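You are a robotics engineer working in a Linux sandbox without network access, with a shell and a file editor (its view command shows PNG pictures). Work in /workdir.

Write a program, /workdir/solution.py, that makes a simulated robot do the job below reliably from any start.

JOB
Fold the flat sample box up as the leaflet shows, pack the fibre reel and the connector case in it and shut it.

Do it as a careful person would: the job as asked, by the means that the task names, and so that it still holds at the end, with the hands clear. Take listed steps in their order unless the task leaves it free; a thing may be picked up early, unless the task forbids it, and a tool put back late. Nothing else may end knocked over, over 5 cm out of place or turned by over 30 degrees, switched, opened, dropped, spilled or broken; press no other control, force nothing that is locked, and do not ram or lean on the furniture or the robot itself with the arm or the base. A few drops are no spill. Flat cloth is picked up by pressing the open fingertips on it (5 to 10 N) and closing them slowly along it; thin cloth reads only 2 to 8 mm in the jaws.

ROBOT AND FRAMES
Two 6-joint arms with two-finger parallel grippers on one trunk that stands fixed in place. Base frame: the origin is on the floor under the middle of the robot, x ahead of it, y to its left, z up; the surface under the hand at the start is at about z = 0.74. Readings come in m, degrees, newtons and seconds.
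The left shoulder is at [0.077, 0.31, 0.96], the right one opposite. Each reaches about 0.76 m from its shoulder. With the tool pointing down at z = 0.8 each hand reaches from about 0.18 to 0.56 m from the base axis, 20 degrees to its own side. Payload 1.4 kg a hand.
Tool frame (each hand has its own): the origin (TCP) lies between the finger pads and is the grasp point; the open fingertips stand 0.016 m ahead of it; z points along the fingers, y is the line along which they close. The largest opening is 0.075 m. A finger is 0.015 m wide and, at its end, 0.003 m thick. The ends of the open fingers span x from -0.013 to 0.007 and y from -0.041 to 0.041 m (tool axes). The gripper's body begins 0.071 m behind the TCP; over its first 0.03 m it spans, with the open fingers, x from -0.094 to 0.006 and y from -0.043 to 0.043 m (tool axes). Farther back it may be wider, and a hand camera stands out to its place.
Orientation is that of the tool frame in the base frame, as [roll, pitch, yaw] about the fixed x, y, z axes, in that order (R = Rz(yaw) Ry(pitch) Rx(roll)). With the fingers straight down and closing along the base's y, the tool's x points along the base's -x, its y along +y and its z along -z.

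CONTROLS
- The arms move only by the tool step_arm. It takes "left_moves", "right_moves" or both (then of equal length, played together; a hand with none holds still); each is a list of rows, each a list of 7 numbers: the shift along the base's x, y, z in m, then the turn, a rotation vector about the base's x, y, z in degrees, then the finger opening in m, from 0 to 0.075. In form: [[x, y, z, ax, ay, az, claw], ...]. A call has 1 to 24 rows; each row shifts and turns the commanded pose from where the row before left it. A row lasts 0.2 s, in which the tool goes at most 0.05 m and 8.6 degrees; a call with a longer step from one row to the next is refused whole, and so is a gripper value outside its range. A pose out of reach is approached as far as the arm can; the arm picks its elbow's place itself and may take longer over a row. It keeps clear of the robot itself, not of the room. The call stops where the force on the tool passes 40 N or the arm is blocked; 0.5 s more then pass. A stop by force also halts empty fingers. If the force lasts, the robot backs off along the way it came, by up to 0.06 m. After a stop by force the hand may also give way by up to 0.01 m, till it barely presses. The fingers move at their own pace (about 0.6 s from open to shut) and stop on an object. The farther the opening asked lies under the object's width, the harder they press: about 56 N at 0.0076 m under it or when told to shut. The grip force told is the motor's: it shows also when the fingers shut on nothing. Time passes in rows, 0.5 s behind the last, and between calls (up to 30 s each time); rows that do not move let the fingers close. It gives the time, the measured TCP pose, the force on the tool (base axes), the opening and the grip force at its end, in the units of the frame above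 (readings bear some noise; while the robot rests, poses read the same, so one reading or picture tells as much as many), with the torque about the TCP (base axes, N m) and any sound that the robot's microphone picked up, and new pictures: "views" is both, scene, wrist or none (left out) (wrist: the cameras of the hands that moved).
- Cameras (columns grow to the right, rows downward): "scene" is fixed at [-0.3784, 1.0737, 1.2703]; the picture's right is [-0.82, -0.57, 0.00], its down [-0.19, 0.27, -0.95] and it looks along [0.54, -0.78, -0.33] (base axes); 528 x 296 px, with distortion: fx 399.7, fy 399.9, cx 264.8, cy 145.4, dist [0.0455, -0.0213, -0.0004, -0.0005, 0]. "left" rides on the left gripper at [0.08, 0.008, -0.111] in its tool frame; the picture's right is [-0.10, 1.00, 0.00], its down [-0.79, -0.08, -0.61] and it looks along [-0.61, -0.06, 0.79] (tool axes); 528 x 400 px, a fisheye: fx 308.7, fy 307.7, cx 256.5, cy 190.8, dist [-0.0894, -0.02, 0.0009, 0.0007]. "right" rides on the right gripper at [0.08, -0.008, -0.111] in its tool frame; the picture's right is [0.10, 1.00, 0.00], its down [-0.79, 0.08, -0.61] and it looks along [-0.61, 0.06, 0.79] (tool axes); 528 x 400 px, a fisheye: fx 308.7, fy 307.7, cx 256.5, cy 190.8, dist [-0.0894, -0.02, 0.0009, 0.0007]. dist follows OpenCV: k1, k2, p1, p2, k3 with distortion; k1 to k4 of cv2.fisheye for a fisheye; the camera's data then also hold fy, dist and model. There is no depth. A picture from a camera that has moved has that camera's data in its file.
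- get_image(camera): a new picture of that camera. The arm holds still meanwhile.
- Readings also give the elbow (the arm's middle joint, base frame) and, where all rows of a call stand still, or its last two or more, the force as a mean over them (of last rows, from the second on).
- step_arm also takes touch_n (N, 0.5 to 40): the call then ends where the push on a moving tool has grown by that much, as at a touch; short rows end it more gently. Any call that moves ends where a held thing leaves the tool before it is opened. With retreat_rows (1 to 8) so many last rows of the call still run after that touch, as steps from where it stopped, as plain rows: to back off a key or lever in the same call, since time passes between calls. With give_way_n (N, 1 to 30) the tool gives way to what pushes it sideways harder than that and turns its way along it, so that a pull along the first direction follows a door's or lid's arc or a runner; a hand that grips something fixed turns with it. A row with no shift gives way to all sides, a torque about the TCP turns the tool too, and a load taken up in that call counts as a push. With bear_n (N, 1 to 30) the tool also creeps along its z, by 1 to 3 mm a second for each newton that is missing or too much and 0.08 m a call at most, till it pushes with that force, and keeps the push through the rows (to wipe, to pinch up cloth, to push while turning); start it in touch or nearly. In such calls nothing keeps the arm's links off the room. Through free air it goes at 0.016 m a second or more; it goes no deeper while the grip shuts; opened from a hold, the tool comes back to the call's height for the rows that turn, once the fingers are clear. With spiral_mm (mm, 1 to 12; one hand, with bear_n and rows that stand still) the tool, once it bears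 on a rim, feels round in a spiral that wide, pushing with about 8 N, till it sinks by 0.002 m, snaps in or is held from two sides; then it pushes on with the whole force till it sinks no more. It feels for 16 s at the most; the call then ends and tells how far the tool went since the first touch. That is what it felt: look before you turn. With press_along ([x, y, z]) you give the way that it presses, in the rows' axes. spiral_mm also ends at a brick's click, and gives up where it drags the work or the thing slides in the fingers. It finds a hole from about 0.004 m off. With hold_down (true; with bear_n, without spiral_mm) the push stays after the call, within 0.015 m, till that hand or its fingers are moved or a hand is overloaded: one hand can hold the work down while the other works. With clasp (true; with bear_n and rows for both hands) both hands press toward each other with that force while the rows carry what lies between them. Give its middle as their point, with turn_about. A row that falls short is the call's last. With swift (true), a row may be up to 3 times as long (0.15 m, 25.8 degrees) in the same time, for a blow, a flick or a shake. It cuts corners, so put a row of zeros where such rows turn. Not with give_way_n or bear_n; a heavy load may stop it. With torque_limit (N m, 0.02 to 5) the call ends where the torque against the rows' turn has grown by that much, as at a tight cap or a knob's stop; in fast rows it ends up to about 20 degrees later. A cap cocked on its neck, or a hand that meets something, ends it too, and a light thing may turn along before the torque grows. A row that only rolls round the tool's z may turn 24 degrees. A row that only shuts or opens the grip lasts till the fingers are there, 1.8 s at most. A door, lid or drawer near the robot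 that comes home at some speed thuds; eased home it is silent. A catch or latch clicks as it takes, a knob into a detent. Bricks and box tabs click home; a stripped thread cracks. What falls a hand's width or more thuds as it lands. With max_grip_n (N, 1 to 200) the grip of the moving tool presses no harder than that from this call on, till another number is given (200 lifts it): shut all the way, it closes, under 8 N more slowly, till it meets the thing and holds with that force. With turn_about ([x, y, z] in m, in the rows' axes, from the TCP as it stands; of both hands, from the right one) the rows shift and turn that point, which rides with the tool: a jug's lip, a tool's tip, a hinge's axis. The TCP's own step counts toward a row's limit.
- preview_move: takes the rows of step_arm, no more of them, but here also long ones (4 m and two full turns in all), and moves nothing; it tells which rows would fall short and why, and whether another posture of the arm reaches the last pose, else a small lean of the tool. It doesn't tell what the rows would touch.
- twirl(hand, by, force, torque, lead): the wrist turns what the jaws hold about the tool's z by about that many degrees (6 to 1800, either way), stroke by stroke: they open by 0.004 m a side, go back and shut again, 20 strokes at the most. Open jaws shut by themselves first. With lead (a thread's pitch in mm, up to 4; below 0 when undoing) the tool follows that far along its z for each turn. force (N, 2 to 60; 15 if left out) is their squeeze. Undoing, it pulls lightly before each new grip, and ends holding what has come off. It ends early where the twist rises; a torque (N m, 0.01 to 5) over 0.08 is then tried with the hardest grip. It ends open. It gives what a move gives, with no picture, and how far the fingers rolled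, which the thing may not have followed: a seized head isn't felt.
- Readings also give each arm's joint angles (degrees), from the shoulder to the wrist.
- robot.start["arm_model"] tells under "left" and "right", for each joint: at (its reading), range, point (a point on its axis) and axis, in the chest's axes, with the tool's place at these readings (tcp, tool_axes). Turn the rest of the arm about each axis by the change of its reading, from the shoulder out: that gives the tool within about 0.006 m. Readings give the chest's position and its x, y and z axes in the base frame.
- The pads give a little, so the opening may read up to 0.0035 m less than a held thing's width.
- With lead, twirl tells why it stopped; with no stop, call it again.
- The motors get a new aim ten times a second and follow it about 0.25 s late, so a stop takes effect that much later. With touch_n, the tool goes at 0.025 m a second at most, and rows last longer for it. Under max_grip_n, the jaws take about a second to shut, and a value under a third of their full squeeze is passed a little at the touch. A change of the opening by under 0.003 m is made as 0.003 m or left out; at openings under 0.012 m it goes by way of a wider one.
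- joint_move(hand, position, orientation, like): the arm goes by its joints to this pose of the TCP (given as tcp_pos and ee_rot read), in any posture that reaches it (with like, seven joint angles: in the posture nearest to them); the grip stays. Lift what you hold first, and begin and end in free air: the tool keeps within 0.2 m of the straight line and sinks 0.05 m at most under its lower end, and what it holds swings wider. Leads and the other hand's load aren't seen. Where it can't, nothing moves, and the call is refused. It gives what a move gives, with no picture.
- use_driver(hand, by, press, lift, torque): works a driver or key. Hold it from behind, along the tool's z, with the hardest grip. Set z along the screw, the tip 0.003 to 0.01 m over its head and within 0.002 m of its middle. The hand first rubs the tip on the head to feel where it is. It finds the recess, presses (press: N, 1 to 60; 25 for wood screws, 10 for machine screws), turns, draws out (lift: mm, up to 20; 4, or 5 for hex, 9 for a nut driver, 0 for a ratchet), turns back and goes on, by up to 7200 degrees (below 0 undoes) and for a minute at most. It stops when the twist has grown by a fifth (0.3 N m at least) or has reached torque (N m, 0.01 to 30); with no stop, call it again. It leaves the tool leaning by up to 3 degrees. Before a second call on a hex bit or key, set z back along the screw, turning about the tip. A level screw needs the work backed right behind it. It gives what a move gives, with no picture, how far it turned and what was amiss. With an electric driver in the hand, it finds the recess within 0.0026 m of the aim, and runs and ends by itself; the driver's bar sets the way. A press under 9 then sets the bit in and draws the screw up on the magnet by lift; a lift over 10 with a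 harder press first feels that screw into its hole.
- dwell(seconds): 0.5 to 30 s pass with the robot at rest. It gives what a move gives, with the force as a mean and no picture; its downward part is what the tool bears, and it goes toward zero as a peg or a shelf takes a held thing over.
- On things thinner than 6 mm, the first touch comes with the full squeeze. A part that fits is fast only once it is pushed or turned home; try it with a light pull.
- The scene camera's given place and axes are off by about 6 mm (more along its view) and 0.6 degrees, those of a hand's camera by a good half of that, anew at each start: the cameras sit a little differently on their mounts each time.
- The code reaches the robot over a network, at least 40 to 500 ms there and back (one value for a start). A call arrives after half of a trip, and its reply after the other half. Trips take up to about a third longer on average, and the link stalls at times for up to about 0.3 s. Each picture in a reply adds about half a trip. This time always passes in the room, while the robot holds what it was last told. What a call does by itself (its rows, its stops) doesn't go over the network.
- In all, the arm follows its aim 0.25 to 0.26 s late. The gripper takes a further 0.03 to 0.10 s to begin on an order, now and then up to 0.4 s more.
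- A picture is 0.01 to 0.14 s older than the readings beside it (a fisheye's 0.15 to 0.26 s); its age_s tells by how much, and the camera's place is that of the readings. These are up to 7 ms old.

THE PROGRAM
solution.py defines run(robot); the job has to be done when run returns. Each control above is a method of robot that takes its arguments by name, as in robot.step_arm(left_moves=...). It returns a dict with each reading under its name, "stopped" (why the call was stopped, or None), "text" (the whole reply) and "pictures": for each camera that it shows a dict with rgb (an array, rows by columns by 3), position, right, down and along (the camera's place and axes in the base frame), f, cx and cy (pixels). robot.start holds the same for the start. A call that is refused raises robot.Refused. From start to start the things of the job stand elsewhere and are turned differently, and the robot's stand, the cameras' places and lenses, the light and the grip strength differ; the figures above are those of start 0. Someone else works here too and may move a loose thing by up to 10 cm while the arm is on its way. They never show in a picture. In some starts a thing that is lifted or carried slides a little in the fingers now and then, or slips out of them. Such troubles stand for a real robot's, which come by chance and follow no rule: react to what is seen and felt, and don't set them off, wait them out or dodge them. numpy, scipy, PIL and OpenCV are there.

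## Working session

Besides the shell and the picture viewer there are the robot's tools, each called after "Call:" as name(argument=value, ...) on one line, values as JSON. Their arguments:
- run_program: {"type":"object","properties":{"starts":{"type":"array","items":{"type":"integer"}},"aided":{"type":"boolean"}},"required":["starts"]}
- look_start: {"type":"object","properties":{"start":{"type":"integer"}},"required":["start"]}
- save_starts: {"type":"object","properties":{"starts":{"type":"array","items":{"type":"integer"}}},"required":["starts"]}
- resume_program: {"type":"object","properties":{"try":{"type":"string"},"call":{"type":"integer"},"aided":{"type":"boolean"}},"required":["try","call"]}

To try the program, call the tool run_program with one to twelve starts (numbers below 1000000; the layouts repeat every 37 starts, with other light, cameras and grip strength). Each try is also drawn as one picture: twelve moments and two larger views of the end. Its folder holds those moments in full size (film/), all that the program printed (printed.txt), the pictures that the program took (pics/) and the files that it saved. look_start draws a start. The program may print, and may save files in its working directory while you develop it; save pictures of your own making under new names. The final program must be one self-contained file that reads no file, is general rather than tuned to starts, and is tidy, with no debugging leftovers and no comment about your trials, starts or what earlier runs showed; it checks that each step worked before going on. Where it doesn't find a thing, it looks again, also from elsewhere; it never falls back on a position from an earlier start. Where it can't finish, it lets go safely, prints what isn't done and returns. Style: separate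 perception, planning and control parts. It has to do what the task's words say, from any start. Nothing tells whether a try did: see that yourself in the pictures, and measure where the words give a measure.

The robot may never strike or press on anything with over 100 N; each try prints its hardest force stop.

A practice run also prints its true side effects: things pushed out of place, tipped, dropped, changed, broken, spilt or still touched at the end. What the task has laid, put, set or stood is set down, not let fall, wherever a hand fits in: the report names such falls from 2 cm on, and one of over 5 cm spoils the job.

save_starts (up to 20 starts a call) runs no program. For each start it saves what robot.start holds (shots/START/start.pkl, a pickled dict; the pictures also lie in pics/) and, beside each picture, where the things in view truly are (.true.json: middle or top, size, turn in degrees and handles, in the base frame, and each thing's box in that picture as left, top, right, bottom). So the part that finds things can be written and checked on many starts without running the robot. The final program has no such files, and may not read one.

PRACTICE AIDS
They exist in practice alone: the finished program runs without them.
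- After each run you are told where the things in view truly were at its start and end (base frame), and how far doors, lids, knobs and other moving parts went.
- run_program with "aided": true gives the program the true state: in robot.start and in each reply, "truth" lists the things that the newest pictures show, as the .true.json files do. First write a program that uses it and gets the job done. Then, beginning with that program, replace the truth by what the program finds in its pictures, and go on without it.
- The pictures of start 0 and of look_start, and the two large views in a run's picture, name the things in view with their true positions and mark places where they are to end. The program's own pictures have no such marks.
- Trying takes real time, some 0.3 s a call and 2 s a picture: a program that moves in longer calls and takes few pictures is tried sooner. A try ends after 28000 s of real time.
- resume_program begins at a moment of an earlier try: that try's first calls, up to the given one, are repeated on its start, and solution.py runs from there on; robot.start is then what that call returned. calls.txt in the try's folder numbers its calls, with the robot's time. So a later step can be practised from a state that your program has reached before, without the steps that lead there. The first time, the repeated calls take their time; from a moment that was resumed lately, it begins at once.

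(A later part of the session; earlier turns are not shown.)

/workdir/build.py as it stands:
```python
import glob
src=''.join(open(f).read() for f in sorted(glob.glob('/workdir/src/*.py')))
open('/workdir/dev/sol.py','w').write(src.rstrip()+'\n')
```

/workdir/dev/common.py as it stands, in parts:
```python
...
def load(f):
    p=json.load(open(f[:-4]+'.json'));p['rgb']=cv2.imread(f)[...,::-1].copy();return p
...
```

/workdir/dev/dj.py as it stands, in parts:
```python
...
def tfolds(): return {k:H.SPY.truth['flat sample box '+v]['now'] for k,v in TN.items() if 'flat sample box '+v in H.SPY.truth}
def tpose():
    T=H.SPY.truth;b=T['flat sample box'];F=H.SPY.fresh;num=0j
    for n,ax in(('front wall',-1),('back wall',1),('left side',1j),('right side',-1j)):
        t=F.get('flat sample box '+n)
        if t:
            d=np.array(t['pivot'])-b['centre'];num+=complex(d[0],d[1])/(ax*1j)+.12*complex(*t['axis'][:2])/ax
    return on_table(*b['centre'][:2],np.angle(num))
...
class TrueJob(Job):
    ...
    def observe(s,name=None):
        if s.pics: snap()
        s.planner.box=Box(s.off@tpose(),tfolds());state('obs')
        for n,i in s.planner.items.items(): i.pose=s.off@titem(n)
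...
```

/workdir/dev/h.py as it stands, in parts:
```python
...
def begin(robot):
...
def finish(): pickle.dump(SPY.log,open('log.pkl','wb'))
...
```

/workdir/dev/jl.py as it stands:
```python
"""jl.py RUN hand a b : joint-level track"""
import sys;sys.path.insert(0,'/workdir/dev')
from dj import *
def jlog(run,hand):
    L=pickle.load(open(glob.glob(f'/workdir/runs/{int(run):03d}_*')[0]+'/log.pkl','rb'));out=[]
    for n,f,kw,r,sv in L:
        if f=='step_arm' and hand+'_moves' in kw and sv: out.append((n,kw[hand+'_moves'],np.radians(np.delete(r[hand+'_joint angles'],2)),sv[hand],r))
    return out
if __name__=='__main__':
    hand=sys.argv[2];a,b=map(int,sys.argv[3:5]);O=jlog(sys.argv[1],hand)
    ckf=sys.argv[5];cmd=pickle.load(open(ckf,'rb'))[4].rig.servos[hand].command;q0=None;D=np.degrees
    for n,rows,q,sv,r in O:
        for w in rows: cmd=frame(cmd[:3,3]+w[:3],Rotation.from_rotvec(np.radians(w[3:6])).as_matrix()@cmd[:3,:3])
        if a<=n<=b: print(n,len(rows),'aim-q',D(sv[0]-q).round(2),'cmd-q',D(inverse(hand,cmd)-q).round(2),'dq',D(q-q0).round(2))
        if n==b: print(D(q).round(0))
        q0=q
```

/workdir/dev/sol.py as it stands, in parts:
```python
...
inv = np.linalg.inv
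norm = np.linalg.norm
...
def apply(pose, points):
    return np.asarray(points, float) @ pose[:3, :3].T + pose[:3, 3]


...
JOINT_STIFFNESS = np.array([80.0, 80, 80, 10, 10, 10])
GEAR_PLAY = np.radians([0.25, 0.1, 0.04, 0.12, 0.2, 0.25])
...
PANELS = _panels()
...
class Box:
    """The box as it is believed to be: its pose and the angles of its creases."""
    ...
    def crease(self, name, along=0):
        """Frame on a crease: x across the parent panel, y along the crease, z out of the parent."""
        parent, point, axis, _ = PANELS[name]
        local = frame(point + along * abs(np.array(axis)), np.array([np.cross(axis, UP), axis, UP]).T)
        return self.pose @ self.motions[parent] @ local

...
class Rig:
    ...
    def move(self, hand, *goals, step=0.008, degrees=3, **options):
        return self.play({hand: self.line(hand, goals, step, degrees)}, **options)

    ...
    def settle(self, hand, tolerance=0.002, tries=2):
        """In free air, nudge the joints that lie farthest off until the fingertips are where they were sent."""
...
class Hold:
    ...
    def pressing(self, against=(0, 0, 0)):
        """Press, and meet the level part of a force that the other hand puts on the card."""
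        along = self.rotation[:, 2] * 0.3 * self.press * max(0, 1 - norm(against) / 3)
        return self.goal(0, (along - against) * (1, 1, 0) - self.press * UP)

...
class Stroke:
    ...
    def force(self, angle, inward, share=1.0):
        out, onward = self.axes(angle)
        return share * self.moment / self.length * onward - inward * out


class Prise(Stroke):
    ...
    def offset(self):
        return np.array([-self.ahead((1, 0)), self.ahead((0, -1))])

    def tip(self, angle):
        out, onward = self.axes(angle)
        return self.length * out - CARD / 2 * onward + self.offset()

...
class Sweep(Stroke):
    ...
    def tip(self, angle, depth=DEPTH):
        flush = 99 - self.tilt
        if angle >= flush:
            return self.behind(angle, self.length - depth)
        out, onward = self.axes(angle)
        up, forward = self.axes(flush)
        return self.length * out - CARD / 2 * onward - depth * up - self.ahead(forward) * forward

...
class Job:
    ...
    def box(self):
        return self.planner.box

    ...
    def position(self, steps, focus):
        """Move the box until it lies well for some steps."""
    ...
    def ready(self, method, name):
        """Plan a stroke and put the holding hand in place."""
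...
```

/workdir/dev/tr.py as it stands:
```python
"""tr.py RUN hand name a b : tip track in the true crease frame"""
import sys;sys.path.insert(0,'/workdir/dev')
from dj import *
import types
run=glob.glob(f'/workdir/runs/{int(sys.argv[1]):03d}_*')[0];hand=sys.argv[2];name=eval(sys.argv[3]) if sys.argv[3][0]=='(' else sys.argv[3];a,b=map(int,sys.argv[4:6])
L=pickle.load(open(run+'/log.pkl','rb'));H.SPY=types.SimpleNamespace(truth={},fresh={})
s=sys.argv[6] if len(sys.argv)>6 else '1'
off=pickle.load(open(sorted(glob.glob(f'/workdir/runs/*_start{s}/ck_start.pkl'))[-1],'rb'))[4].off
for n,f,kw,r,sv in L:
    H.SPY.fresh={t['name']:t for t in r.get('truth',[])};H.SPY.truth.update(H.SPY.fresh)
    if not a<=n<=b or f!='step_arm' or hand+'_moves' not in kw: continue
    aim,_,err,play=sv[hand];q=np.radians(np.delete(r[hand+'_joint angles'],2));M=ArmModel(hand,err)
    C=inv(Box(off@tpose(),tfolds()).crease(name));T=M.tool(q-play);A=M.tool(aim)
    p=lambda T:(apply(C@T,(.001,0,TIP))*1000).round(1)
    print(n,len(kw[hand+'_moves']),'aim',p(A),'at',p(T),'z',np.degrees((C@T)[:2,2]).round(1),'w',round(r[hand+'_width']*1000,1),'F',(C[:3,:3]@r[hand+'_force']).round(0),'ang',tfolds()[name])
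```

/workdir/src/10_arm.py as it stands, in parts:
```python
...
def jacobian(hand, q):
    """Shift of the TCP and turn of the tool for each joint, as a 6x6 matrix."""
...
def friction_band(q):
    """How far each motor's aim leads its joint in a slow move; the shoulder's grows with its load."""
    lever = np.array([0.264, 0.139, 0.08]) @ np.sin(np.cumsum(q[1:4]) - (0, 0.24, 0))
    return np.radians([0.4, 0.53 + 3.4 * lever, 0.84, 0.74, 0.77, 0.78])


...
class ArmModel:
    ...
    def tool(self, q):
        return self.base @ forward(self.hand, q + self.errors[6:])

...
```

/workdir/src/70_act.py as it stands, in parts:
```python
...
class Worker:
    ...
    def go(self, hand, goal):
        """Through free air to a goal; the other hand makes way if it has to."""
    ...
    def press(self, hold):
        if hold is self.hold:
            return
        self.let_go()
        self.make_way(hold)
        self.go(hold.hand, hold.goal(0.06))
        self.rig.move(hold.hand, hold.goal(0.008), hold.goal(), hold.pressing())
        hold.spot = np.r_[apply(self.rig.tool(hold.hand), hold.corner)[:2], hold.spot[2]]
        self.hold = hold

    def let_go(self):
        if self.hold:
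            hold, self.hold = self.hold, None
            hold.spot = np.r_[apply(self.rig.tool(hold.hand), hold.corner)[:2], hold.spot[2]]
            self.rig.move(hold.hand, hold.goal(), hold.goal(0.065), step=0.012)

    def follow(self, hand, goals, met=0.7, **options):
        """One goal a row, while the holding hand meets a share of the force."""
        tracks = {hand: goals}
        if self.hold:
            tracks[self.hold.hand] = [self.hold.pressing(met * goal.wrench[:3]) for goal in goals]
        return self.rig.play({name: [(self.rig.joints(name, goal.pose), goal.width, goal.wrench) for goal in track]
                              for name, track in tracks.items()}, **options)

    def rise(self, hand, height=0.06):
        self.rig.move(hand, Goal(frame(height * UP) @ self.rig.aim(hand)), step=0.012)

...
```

Call:
resume_program(try="040_start1", call=51, aided=true)

```text
start 1: the program ran to its end; ended at 224 s after 57 calls; force stops 0; side effects: sample box back is still touched; picture: runs/047_start1/film.png
truly, at the start (base frame, m): flat sample box middle [0.434, 0.067, 0.741], turned -3.0 degrees; fibre reel middle [0.481, -0.137, 0.753], turned -35.0 degrees; flat sample box inside top [0.435, 0.068, 0.743], turned -3.0 degrees; connector case middle [0.465, -0.249, 0.752], turned 51.0 degrees; flat sample box left side middle [0.326, 0.072, 0.741], turned to 0.0 degrees (shut 90.0, open 0.0); flat sample box left back ear middle [0.332, 0.17, 0.741], turned to 0.0 degrees (shut 90.0, open 0.0); flat sample box back wall middle [0.44, 0.165, 0.741], turned to -0.0 degrees (shut 90.0, open 0.0); flat sample box left front ear middle [0.321, -0.028, 0.741], turned to -0.0 degrees (shut 90.0, open 0.0); flat sample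 box left lid wing middle [0.347, 0.266, 0.741], turned to 0.0 degrees (shut 90.0, open 0.0); flat sample box front wall middle [0.429, -0.032, 0.741], turned to -0.0 degrees (shut 90.0, open 0.0); flat sample box lid middle [0.445, 0.258, 0.741], turned to 0.0 degrees (shut 90.0, open 0.0); flat sample box wall top middle [0.428, -0.056, 0.741], turned to -0.0 degrees (shut 90.0, open 0.0); flat sample box inner wall middle [0.427, -0.081, 0.741], turned to 0.0 degrees (shut 90.0, open 0.0); flat sample box right side middle [0.542, 0.061, 0.741], turned to 0.0 degrees (shut 90.0, open 0.0); flat sample box right back ear middle [0.547, 0.158, 0.741], turned to 0.0 degrees (shut 90.0, open 0.0); flat sample box lid flap middle [0.449, 0.346, 0.741], turned to 0.0 degrees (shut 90.0, open 0.0)
truly, at the end (base frame, m): flat sample box middle [0.346, 0.034, 0.741], turned -7.0 degrees; fibre reel middle [0.34, -0.428, 0.753], turned 0.0 degrees; flat sample box inside top [0.346, 0.035, 0.743], turned -7.0 degrees; connector case middle [0.282, -0.385, 0.752], turned 0.0 degrees; flat sample box back wall middle [0.358, 0.131, 0.741], turned to -0.0 degrees (shut 90.0, open 0.0); flat sample box lid middle [0.368, 0.224, 0.748], turned to 4.8 degrees (shut 90.0, open 0.0); flat sample box left back ear middle [0.25, 0.143, 0.742], turned to 0.0 degrees (shut 90.0, open 0.0); flat sample box lid flap middle [0.379, 0.311, 0.755], turned to 1.2 degrees (shut 90.0, open 0.0); flat sample box right back ear middle [0.465, 0.118, 0.742], turned to 0.0 degrees (shut 90.0, open 0.0); flat sample box left lid wing middle [0.271, 0.238, 0.748], turned to 0.0 degrees (shut 90.0, open 0.0); flat sample box left side middle [0.239, 0.046, 0.742], turned to 0.0 degrees (shut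 90.0, open 0.0); flat sample box right lid wing middle [0.466, 0.215, 0.748], turned to 0.0 degrees (shut 90.0, open 0.0); flat sample box right side middle [0.454, 0.021, 0.742], turned to 0.0 degrees (shut 90.0, open 0.0); flat sample box front wall middle [0.335, -0.064, 0.742], turned to 0.4 degrees (shut 90.0, open 0.0); flat sample box wall top middle [0.332, -0.089, 0.742], turned to -0.4 degrees (shut 90.0, open 0.0); flat sample box left front ear middle [0.227, -0.053, 0.742], turned to 0.0 degrees (shut 90.0, open 0.0)
truly, parts that move: flat sample box left side turns from 90 (shut) to 0 (open) degrees: 0 at the start, 0 to 0 on the way, 0 at the end; flat sample box left back ear turns from 90 (shut) to 0 (open) degrees: 0 at the start, 0 to 0 on the way, 0 at the end; flat sample box back wall turns from 90 (shut) to 0 (open) degrees: -0 at the start, -0 to -0 on the way, -0 at the end; flat sample box left front ear turns from 90 (shut) to 0 (open) degrees: -0 at the start, -0 to -0 on the way, 0 at the end; flat sample box left lid wing turns from 90 (shut) to 0 (open) degrees: 0 at the start, 0 to 0 on the way, 0 at the end; flat sample box front wall turns from 90 (shut) to 0 (open) degrees: -0 at the start, -0 to 13.6 on the way, 0.4 at the end; flat sample box lid turns from 90 (shut) to 0 (open) degrees: 0 at the start, 0 to 27.6 on the way, 4.8 at the end; flat sample box wall top turns from 90 (shut) to 0 (open) degrees: -0 at the start, -0.4 to 10.5 on the way, -0.4 at the end
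resumed 040_start1/ck_park.pkl

position 7 Drag:l@[0.42 0.12]z[ 0. -0.] | 
[56] obs [0.345 0.026] -6.3 tilt 0 
plan ('front ear', 1) 9 Prise:r(90,-1,0)@[ 0.43 -0.05] Hold:l@[0.39 0.06]z[-0.1 -0.2] | 
land [-8.9 -1.4] [-1.0518  0.7494] | 9,14,-1=14+0 | 15,16,-1=15+0 | 22,23,-1=22+0 | 28,30,-1=29+0 | 35,37,-1=36+-0 | 42,43,-0=43+-0 | 
[71] obs feR=17 [0.344 0.026] -6.3 tilt 0 
CK frontear call 71

position 20 None | 
plan front 18 Prise:r(90,-1,0)@[ 0.34 -0.05] Hold:l@[0.36 0.01]z[ 0.1 -0.2] | 
land [-9.1 -1. ] [0.8347 0.2317] | 7,8,-9=5+3+3 | 12,13,-9=7+5+4 | 18,19,-9=10+8+6 | 23,26,-9=14+10+9 | 29,50,-27=0+-0+-0 | 
[86] obs feR=17 [0.347 0.035] -6.8 tilt 0 
CK front call 86

position 20 None | 
plan lid 18 Prise:l(-90,-1,0)@[0.35 0.16] Hold:r@[0.35 0.14]z[0.1 0.2] | 
land [-7.4  1.7] [0.3 2.8] | 3,3,-1=-0+2+0 | 6,6,-1=-0+5+1 | 9,8,-2=-0+8+2 | 12,11,-2=-0+11+2 | 15,14,-2=-0+14+2 | 18,17,-3=-0+16+2 | 21,19,-3=-0+19+2 | 24,22,-3=-0+22+2 | 26,25,-3=-0+25+2 | 29,28,-3=-0+28+2 | 
[108] obs lid=5 flap=1 feR=17 [0.346 0.034] -6.8 tilt 0 
CK lid call 108
```

```bash
cd /workdir; python3 dev/tr.py 47 right "'front'" 76 84; python3 dev/tr.py 47 left "'lid'" 93 105;  python3 dev/tr.py 47 right "('front ear',1)" 60 68; python3 dev/jl.py 47 right 77 83 runs/040_start1/ck_park.pkl
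```

```text
60 8 aim [-67.1   5.2   9.6] at [-67.5   4.8   8.6] z [-1.1 -0.2] w 0.0 F [-0. -1.  2.] ang 0.0
61 8 aim [-66.    4.2  -2.4] at [-67.8   5.3  -2.9] z [-1.2  0. ] w 0.0 F [-2.  1.  8.] ang 0.0
62 9 aim [-66.    4.2   0.6] at [-58.1   4.5   1.1] z [ 0.2 -0.4] w 0.0 F [-4.  2. -3.] ang 0.7
63 3 aim [-59.7   4.2   6.9] at [-57.8   4.9  12.1] z [-0.9  0.5] w 0.0 F [-6. -0. -4.] ang 13.6
64 3 aim [-58.5   4.2  13.3] at [-57.3   5.3  12.9] z [-0.9  0.5] w 0.0 F [-4. -2. -4.] ang 14.7
65 3 aim [-56.6   4.2  19.4] at [-55.    4.9  19.6] z [-0.8  0.3] w 0.0 F [-4. -1. -3.] ang 22.0
66 3 aim [-54.1   4.2  25.3] at [-52.2   5.1  25.9] z [-0.7  0.2] w 0.0 F [-5.  0. -3.] ang 29.1
67 3 aim [-50.8   4.2  30.9] at [-49.4   5.   31.5] z [-0.8  0.3] w 0.0 F [-3.  1. -3.] ang 35.8
68 3 aim [-47.    4.2  36.1] at [-45.7   5.3  36.4] z [-0.8  0.3] w 0.0 F [-4.  0. -3.] ang 42.9
77 8 aim-q [-0.04 -0.03 -0.18 -0.12 -0.26 -0.23] cmd-q [ 0.74  2.44  0.6  -1.17  0.88  1.01] dq [ 0.   2.1  0.2 -1.9  0.   0.1]
78 9 aim-q [-0.64 -0.1  -0.08  1.45  1.34 -1.13] cmd-q [ 1.64 -2.08 -1.97 -4.16 -5.26  2.19] dq [ 0.6 -0.4 -0.2 -1.  -1.6  0.9]
79 3 aim-q [-0.81  0.25  0.4   0.73  1.23 -0.8 ] cmd-q [ 1.53 -2.   -2.46 -4.9  -5.54  2.58] dq [ 1.3 -1.  -2.1  3.   0.1  0.8]
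80 3 aim-q [-0.84 -0.23  0.39  1.02  1.22 -0.83] cmd-q [ 1.51 -2.31 -2.4  -4.81 -5.53  2.57] dq [ 0.2 -0.7 -0.6  1.5  0.   0.2]
81 3 aim-q [-0.66 -0.15  0.18  1.44  1.52 -0.85] cmd-q [ 1.71 -2.2  -2.61 -4.53 -5.32  2.58] dq [ 0.1 -1.1 -0.6  1.4 -0.3  0.3]
82 3 aim-q [-0.77 -0.5   0.79  0.89  1.52 -0.76] cmd-q [ 1.58 -2.32 -1.86 -5.23 -5.13  2.64] dq [ 0.5 -0.5 -1.6  2.4  0.   0.3]
83 3 aim-q [-1.77  0.33  1.43  5.03  4.61 -2.06] cmd-q [ 0.41 -1.28 -1.   -0.54 -1.19  1.11] dq [ 1.5 -1.5 -1.8 -2.3 -3.1  1.8]
[ 30.  30. 108.  34.  86.  34.]Traceback (most recent call last):
  File "/workdir/dev/tr.py", line 13, in <module>
    C=inv(Box(off@tpose(),tfolds()).crease(name));T=M.tool(q-play);A=M.tool(aim)
          ~~~~~~~~~~~~~~~~~~~~~~~~~~~~~~~~^^^^^^
  File "/workdir/dev/sol.py", line 343, in crease
    parent, point, axis, _ = PANELS[name]
                             ~~~~~~^^^^^^
KeyError: "'front'"
Traceback (most recent call last):
  File "/workdir/dev/tr.py", line 13, in <module>
    C=inv(Box(off@tpose(),tfolds()).crease(name));T=M.tool(q-play);A=M.tool(aim)
          ~~~~~~~~~~~~~~~~~~~~~~~~~~~~~~~~^^^^^^
  File "/workdir/dev/sol.py", line 343, in crease
    parent, point, axis, _ = PANELS[name]
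                             ~~~~~~^^^^^^
KeyError: "'lid'"
```

```bash
cd /workdir; python3 dev/tr.py 47 right front 76 84; python3 dev/tr.py 47 left lid 93 105; python3 dev/tr.py 47 left front 76 84
```

```text
76 8 aim [-102.5  -15.     9.6] at [-103.5  -14.2    9. ] z [-1.2  0. ] w 0.0 F [-1. -1.  2.] ang 0.0
77 8 aim [-101.5  -15.    -2.4] at [-103.5  -14.3   -2.4] z [-1.2  0.2] w 0.0 F [-3. -0.  9.] ang 0.0
78 9 aim [-102.6  -14.1    0.6] at [-93.  -14.9   0.2] z [ 1.  -0.3] w 0.0 F [-6. -1. -5.] ang 0.0
79 3 aim [-102.3  -14.7    9.4] at [-93.5 -15.9  11. ] z [ 0.5 -0.4] w 0.0 F [-8.  0. -4.] ang 4.8
80 3 aim [-101.   -14.7   18.2] at [-92.3 -15.3  17.2] z [ 0.4 -0.2] w 0.0 F [-7.  0. -4.] ang 7.2
81 3 aim [-98.8 -14.7  26.8] at [-89.7 -16.   25.6] z [ 0.8 -0.3] w 0.0 F [-6.  0. -5.] ang 10.5
82 3 aim [-95.8 -14.7  35.2] at [-85.8 -16.1  34.2] z [ 0.6 -0. ] w 0.0 F [-8.  1. -4.] ang 13.6
83 3 aim [-92.  -14.6  43.2] at [-53.7 -26.7  49.1] z [ 6.4 -2.6] w 0.0 F [-1. -1. -3.] ang 0.4
84 5 aim [-110.9  -14.8   34.9] at [-114.9  -18.5   32.1] z [-1.3  0.2] w 0.0 F [ 4. -5. -3.] ang 0.4
93 8 aim [-189.     0.     9.6] at [-188.3    0.1    9.9] z [-1.2 -0.1] w 0.0 F [-1.  0.  3.] ang 0.1
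94 8 aim [-188.     0.    -2.4] at [-188.1    1.     0.2] z [-1.5 -0.1] w 0.0 F [-2.  5. 11.] ang 0.1
95 9 aim [-188.     0.     0.6] at [-178.9    0.4    2.6] z [ 0.6 -0.2] w 0.0 F [-4.  1. -2.] ang 0.0
96 3 aim [-181.4   -0.4    9.4] at [-180.9   -0.     9.2] z [-0.3 -0. ] w 0.0 F [-4. -1. -4.] ang 2.5
97 3 aim [-180.7   -0.5   18.2] at [-179.7   -0.2   18.6] z [-0.3 -0.1] w 0.0 F [-5. -1. -4.] ang 5.3
98 3 aim [-179.6   -0.1   27.1] at [-178.4    0.8   26.7] z [-0.3 -0.1] w 0.0 F [-5.  0. -4.] ang 7.9
99 3 aim [-178.    -0.1   35.8] at [-176.5   -0.3   35. ] z [-0.4 -0.2] w 0.0 F [-5.  0. -4.] ang 10.8
100 3 aim [-176.    -0.2   44.5] at [-174.4   -0.1   43.3] z [-0.5 -0.1] w 0.0 F [-6. -1. -5.] ang 13.5
101 3 aim [-173.6    0.2   53.1] at [-171.8    0.4   52.4] z [-0.5 -0.1] w 0.0 F [-7. -0. -3.] ang 16.4
102 3 aim [-170.9    0.8   61.5] at [-169.7    0.6   59.6] z [-0.6  0.1] w 0.0 F [-5. -0. -4.] ang 18.9
103 3 aim [-167.6    0.9   69.8] at [-166.7    0.8   67.8] z [-0.6  0.2] w 0.0 F [-6.  0. -2.] ang 21.6
104 3 aim [-163.9    0.9   77.9] at [-162.4    0.9   76.6] z [-0.6  0.1] w 0.0 F [-5.  0. -4.] ang 24.9
105 3 aim [-159.8    0.9   85.8] at [-158.7    1.1   84.5] z [-0.6  0.2] w 0.0 F [-4.  0. -3.] ang 27.6
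78 9 aim [ 59.2 -28.5   2.1] at [ 59.1 -29.9   3.1] z [-10.9  -4.9] w 0.0 F [ 1. -3.  7.] ang 0.0
79 3 aim [ 51.3 -27.6   2.1] at [ 54.  -29.4   2.1] z [-10.4  -5.1] w 0.0 F [ 1. -3.  7.] ang 4.8
80 3 aim [ 51.3 -27.6   2.1] at [ 54.4 -30.6   2.7] z [-10.4  -5.3] w 0.0 F [ 1. -2.  8.] ang 7.2
81 3 aim [ 51.3 -27.6   2.1] at [ 54.5 -30.6   2.7] z [-10.4  -5.3] w 0.0 F [ 1. -3.  7.] ang 10.5
82 3 aim [ 51.3 -27.6   2.1] at [ 54.6 -30.6   2.7] z [-10.3  -5.4] w 0.0 F [-0. -5.  8.] ang 13.6
83 3 aim [ 51.3 -27.6   2.1] at [ 55.  -30.6   2.5] z [-10.4  -5.3] w 0.0 F [-1. -4.  9.] ang 0.4
84 5 aim [ 51.3 -27.6   2.1] at [ 58.  -31.7   2. ] z [-10.3  -5.4] w 0.0 F [-4. -5.  7.] ang 0.4
```

```bash
cd /workdir; python3 - <<'E'
import pickle,numpy as np
np.set_printoptions(suppress=True,linewidth=200,precision=1)
L=pickle.load(open('/workdir/runs/033_start1/log.pkl','rb'))
prev=0
for e in L[:-28]:
    n,f,kw,r=e[:4]
    a=[t['now'] for t in r.get('truth',[]) if t['name'].endswith('lid flap')]
    if f=='step_arm' and a and (a[0]>8 or prev>8): print(n,a[0],np.array(r['left_force'])[1:],(np.array(r['left_tcp_pos'])[1:]*1000),end=' ; ' if a[0]>8 else '\n')
    if a: prev=a[0]
E
```

```text
98 10.1 [ 5.8 -4.7] [313.2 762.7] ; 99 10.4 [ 5.3 -5.1] [313.2 762.9] ; 100 10.6 [ 6.6 -6.6] [312.9 763.1] ; 101 10.8 [ 5.5 -6.3] [312.8 763.4] ; 102 11.1 [ 5.3 -6.3] [312.6 763.5] ; 103 11.6 [ 6.  -7.1] [312.1 763.9] ; 104 14.5 [ 7.  -6.9] [311.7 765.5] ; 105 0.0 [-0.2 -2.7] [329.2 770.4]
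118 9.1 [ 7.9 -6.8] [310.7 762.3] ; 119 10.8 [ 8.  -6.2] [310.3 763.3] ; 120 11.5 [ 7.6 -6.3] [310.2 763.8] ; 121 12.5 [ 7.3 -6.7] [310.  764.5] ; 122 0.0 [-1.3 -4.2] [325.4 767.7]
135 8.7 [ 8.4 -6.2] [297.8 766.1] ; 136 10.0 [ 8.8 -5. ] [297.6 766.6] ; 137 10.6 [10.  -5.9] [297.4 766.9] ; 138 12.3 [ 9.9 -6.4] [296.7 768.4] ; 139 0.0 [-2.  -1.1] [313.1 771.8]
153 8.6 [ 8.2 -3.8] [309.  761.8] ; 154 11.8 [ 9.8 -5.2] [308.4 763.5] ; 155 12.1 [ 8.6 -5. ] [308.2 763.7] ; 156 12.2 [ 9.  -5.4] [308.2 764. ] ; 157 13.3 [10.2 -5.6] [307.8 764.5] ; 158 0.0 [-0.5 -3.5] [322.7 770.1]
```

```bash
cd /workdir; python3 - <<'E'
p='src/70_act.py';s=open(p).read()
s=s.replace('''hold.pressing())
        hold.spot = np.r_[apply(self.rig.tool(hold.hand), hold.corner)[:2], hold.spot[2]]
''','''hold.pressing())
''')
open(p,'w').write(s)
E
python3 build.py; cat > solution.py <<'E'
import sys; sys.path.insert(0,'/workdir/dev')
from dj import *
def run(robot):
    spy,j,label=begin(robot);rig=j.rig;w=j.worker
    try:
      for name,P,foc,top in((('side',-1),11,(-.06,0),30),('front',9,(0,-.08),22)):
        w.let_go();j.position([(j.tactics.prise,name)],foc);s=j.ready(j.tactics.prise,name);hand=s.hand;v=rig.servos[hand]
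        G=s.goal;b=s.tip(0)-(.007,0);C0=s.crease;al=apply(inv(j.box.crease(name,0)),s.crease[:3,3])[1]*np.sign(sum(PANELS[name][2]))
        def N():
            C=Box(j.off@tpose()).crease(name,al);t=apply(inv(C)@rig.tool(hand),s.MIDDLE)[::2]-s.offset();f=tfolds();a=f[name];c=np.degrees(np.arctan2(t[1],-t[0])+.0015/s.length)
            Jm=jacobian(hand,v.q)[:3].T/JOINT_STIFFNESS[:,None];e=v.strain-v.band[:,0]-v.drag*(friction_band(v.q)+GEAR_PLAY);W=np.array([.3,1,.3,1,1,.3])
            F=C[:3,:3].T@np.linalg.lstsq(Jm*W[:,None],e*W,rcond=None)[0];R=-C[:3,:3].T@rig.reading[hand+'_force']
            print(f'{a:.1f}/{c:.1f} r{norm(t)*1000:.0f} F{F[0]:.1f},{F[1]:.0f},{F[2]:.1f} R{R[2]:.1f}',end=' | ');return t,a,c
        w.go(hand,G(b+(-.002,.05)));rig.move(hand,G(b+(0,.009)));rig.settle(hand,.003)
        rig.move(hand,G(b),G(b-(0,.001),(0,-4)),step=.003)
        w.follow(hand,[G(b-(0,.001),(f*9,-4)) for f in(.4,.7,1)]+[G(b+(0,-.001+u*.0006),(9,-4+u*.6)) for u in range(6)],.6);t,a,c=N();A=.1/s.length
        for k in range(34):
            A+=(3 if a<8 else 1.1 if a<20 else 2.5)*(1 if name!='front' else .8);w.follow(hand,[G(s.tip(A),s.force(c+1,P,min(1,A/12)))],.7);t,a,c=N()
            if a>top or norm(t)<.8*s.length or c>a*2.5+15: break
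        w.follow(hand,[G(s.tip(c*.9),(P/2,0)),G(s.tip(c*.7)),G(s.tip(c*.6)+(-.006,.005)),G(s.tip(c*.6)+(-.012,.012))]);w.rise(hand,.04);j.observe();print('hold',rig.reading[w.hold.hand+'_force'])
    except BaseException: traceback.print_exc(limit=-3,file=sys.stdout)
    finally: finish()
E
```

```text
(no output)
```

Call:
resume_program(try="047_start1", call=108, aided=true)

```text
start 1: the program ran to its end; ended at 348 s after 44 calls; force stops 0; side effects: sample box is still touched; sample box back is still touched; picture: runs/048_start1/film.png
truly, at the start (base frame, m): flat sample box middle [0.434, 0.067, 0.741], turned -3.0 degrees; fibre reel middle [0.481, -0.137, 0.753], turned -35.0 degrees; flat sample box inside top [0.435, 0.068, 0.743], turned -3.0 degrees; connector case middle [0.465, -0.249, 0.752], turned 51.0 degrees; flat sample box left side middle [0.326, 0.072, 0.741], turned to 0.0 degrees (shut 90.0, open 0.0); flat sample box left back ear middle [0.332, 0.17, 0.741], turned to 0.0 degrees (shut 90.0, open 0.0); flat sample box back wall middle [0.44, 0.165, 0.741], turned to -0.0 degrees (shut 90.0, open 0.0); flat sample box left front ear middle [0.321, -0.028, 0.741], turned to -0.0 degrees (shut 90.0, open 0.0); flat sample box left lid wing middle [0.347, 0.266, 0.741], turned to 0.0 degrees (shut 90.0, open 0.0); flat sample box front wall middle [0.429, -0.032, 0.741], turned to -0.0 degrees (shut 90.0, open 0.0); flat sample box lid middle [0.445, 0.258, 0.741], turned to 0.0 degrees (shut 90.0, open 0.0); flat sample box wall top middle [0.428, -0.056, 0.741], turned to -0.0 degrees (shut 90.0, open 0.0); flat sample box inner wall middle [0.427, -0.081, 0.741], turned to 0.0 degrees (shut 90.0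, open 0.0); flat sample box right side middle [0.542, 0.061, 0.741], turned to 0.0 degrees (shut 90.0, open 0.0); flat sample box right back ear middle [0.547, 0.158, 0.741], turned to 0.0 degrees (shut 90.0, open 0.0); flat sample box lid flap middle [0.449, 0.346, 0.741], turned to 0.0 degrees (shut 90.0, open 0.0)
truly, at the end (base frame, m): flat sample box middle [0.413, -0.034, 0.741], turned -8.0 degrees; fibre reel middle [0.34, -0.428, 0.753], turned 0.0 degrees; flat sample box inside top [0.413, -0.033, 0.743], turned -8.0 degrees; connector case middle [0.282, -0.385, 0.752], turned 0.0 degrees; flat sample box back wall middle [0.426, 0.063, 0.741], turned to 0.0 degrees (shut 90.0, open 0.0); flat sample box left back ear middle [0.319, 0.077, 0.742], turned to 0.0 degrees (shut 90.0, open 0.0); flat sample box front wall middle [0.399, -0.132, 0.742], turned to 0.1 degrees (shut 90.0, open 0.0); flat sample box left side middle [0.306, -0.019, 0.742], turned to 0.7 degrees (shut 90.0, open 0.0); flat sample box right side middle [0.52, -0.049, 0.742], turned to 0.2 degrees (shut 90.0, open 0.0); flat sample box lid middle [0.439, 0.155, 0.75], turned to 6.8 degrees (shut 90.0, open 0.0); flat sample box wall top middle [0.396, -0.156, 0.742], turned to 0.2 degrees (shut 90.0, open 0.0); flat sample box left lid wing middle [0.342, 0.171, 0.75], turned to 0.0 degrees (shut 90.0, open 0.0); flat sample box right back ear middle [0.533, 0.047, 0.742], turned to 0.0 degrees (shut 90.0, open 0.0); flat sample box right front ear middle [0.506, -0.147, 0.749], turned to 16.9 degrees (shut 90.0, open 0.0); flat sample box left front ear middle [0.292, -0.119, 0.742], turned to 0.0 degrees (shut 90.0, open 0.0); flat sample box inner wall middle [0.392, -0.181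, 0.742], turned to 0.2 degrees (shut 90.0, open 0.0)
truly, parts that move: flat sample box left side turns from 90 (shut) to 0 (open) degrees: 0 at the start, 0 to 3.9 on the way, 0.7 at the end; flat sample box left back ear turns from 90 (shut) to 0 (open) degrees: 0 at the start, 0 to 0 on the way, 0 at the end; flat sample box back wall turns from 90 (shut) to 0 (open) degrees: -0 at the start, -0.1 to -0 on the way, 0 at the end; flat sample box left front ear turns from 90 (shut) to 0 (open) degrees: -0 at the start, -0 to -0 on the way, 0 at the end; flat sample box left lid wing turns from 90 (shut) to 0 (open) degrees: 0 at the start, 0 to 0 on the way, 0 at the end; flat sample box front wall turns from 90 (shut) to 0 (open) degrees: -0 at the start, -0 to 13.6 on the way, 0.1 at the end; flat sample box lid turns from 90 (shut) to 0 (open) degrees: 0 at the start, 0 to 27.6 on the way, 6.8 at the end; flat sample box wall top turns from 90 (shut) to 0 (open) degrees: -0 at the start, -0.4 to 10.5 on the way, 0.2 at the end
resumed 047_start1/ck_lid.pkl

position 8 Drag:l@[0.34 0.09]z[ 0. -0.] | 
[116] obs lid=7 flap=1 feR=17 [0.425 0.059] -6.3 tilt 0 
position 10 Drag:l@[0.42 0.11]z[ 0. -0.] | 
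[121] obs lid=7 flap=1 feR=17 [0.41  0.067] -6.4 tilt 0 
position 10 Drag:l@[0.4  0.12]z[ 0. -0.] | 
[126] obs lid=7 flap=1 feR=17 [0.427 0.055] -6.3 tilt 0 
plan ('side', -1) 1 Prise:l(90,-1,10)@[0.33 0.07] Hold:r@[0.41 0.01]z[-0.1  0.4] | 0.1/1.6 r41 F7.9,-0,0.5 R4.3 | 3.9/4.9 r40 F10.5,-0,0.8 R-1.4 | 0.8/143.2 r55 F1.9,1,-0.5 R2.6 |   !! 136 None ['left row 2 (row 2: the arm would meet the other arm; short by 0.009 m and 3.0 degrees)']
  !! 137 None ['left row 1 (row 1: the arm would meet the other arm; short by 0.018 m and 1.0 degrees)']

[138] obs lid=7 flap=1 sL=1 feR=17 [0.427 0.054] -8.0 tilt 0 hold [8.2, 0.8, 15.6]
  !! 139 None ['right row 1 (row 1: the arm would meet the other arm; short by 0.018 m and 3.0 degrees)']

position 20 None | 
plan front 18 Prise:r(90,-1,0)@[ 0.39 -0.02] Hold:l@[0.38 0.05]z[ 0.1 -0.2] | 0.0/178.9 r49 F-1.1,0,1.4 R3.3 | 0.0/-173.7 r27 F-15.3,-1,4.8 R-11.7 |   !! 150 None ['left row 3 (row 3: the arm would meet the other arm; short by 0.009 m and 2.0 degrees)', 'right row 3 (row 3: the arm would meet the other arm; short by 0.037 m and 3.0 degrees)']
  !! 151 None ['right row 3 (row 3: the arm would meet the other arm; short by 0.016 m and 3.0 degrees)']

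[152] obs lid=7 flap=1 sL=1 feR=17 [ 0.413 -0.034] -8.0 tilt 0 hold [0.7, 1.0, 15.3]
```

```bash
cd /workdir; wc -l src/*.py dev/*.py; ls; ls tries 2>/dev/null | tail -5
```

```text
    98 src/00_head.py
   109 src/10_arm.py
    51 src/15_hull.py
   108 src/20_box.py
   236 src/30_see.py
    43 src/40_cal.py
   200 src/50_ctl.py
   197 src/60_plan.py
   287 src/62_ways.py
   159 src/64_steps.py
   219 src/70_act.py
   116 src/80_job.py
    24 dev/an1.py
    18 dev/an2.py
    55 dev/common.py
    30 dev/dims.py
    60 dev/dj.py
   125 dev/e2.py
   126 dev/ex.py
    15 dev/exp_e2e.py
    42 dev/fing.py
    65 dev/fit0.py
    21 dev/fr.py
    74 dev/geo.py
    25 dev/guardfit.py
    52 dev/h.py
    16 dev/jl.py
    56 dev/kin.py
     4 dev/lg.py
    33 dev/lib0.py
    18 dev/offs.py
  1823 dev/sol.py
    25 dev/study.py
    21 dev/study2.py
     9 dev/t1.py
    15 dev/t2.py
    15 dev/tr.py
    18 dev/v.py
  4608 total
build.py
dev
pics
runs
shots
solution.py
src
start0
summ.py
```

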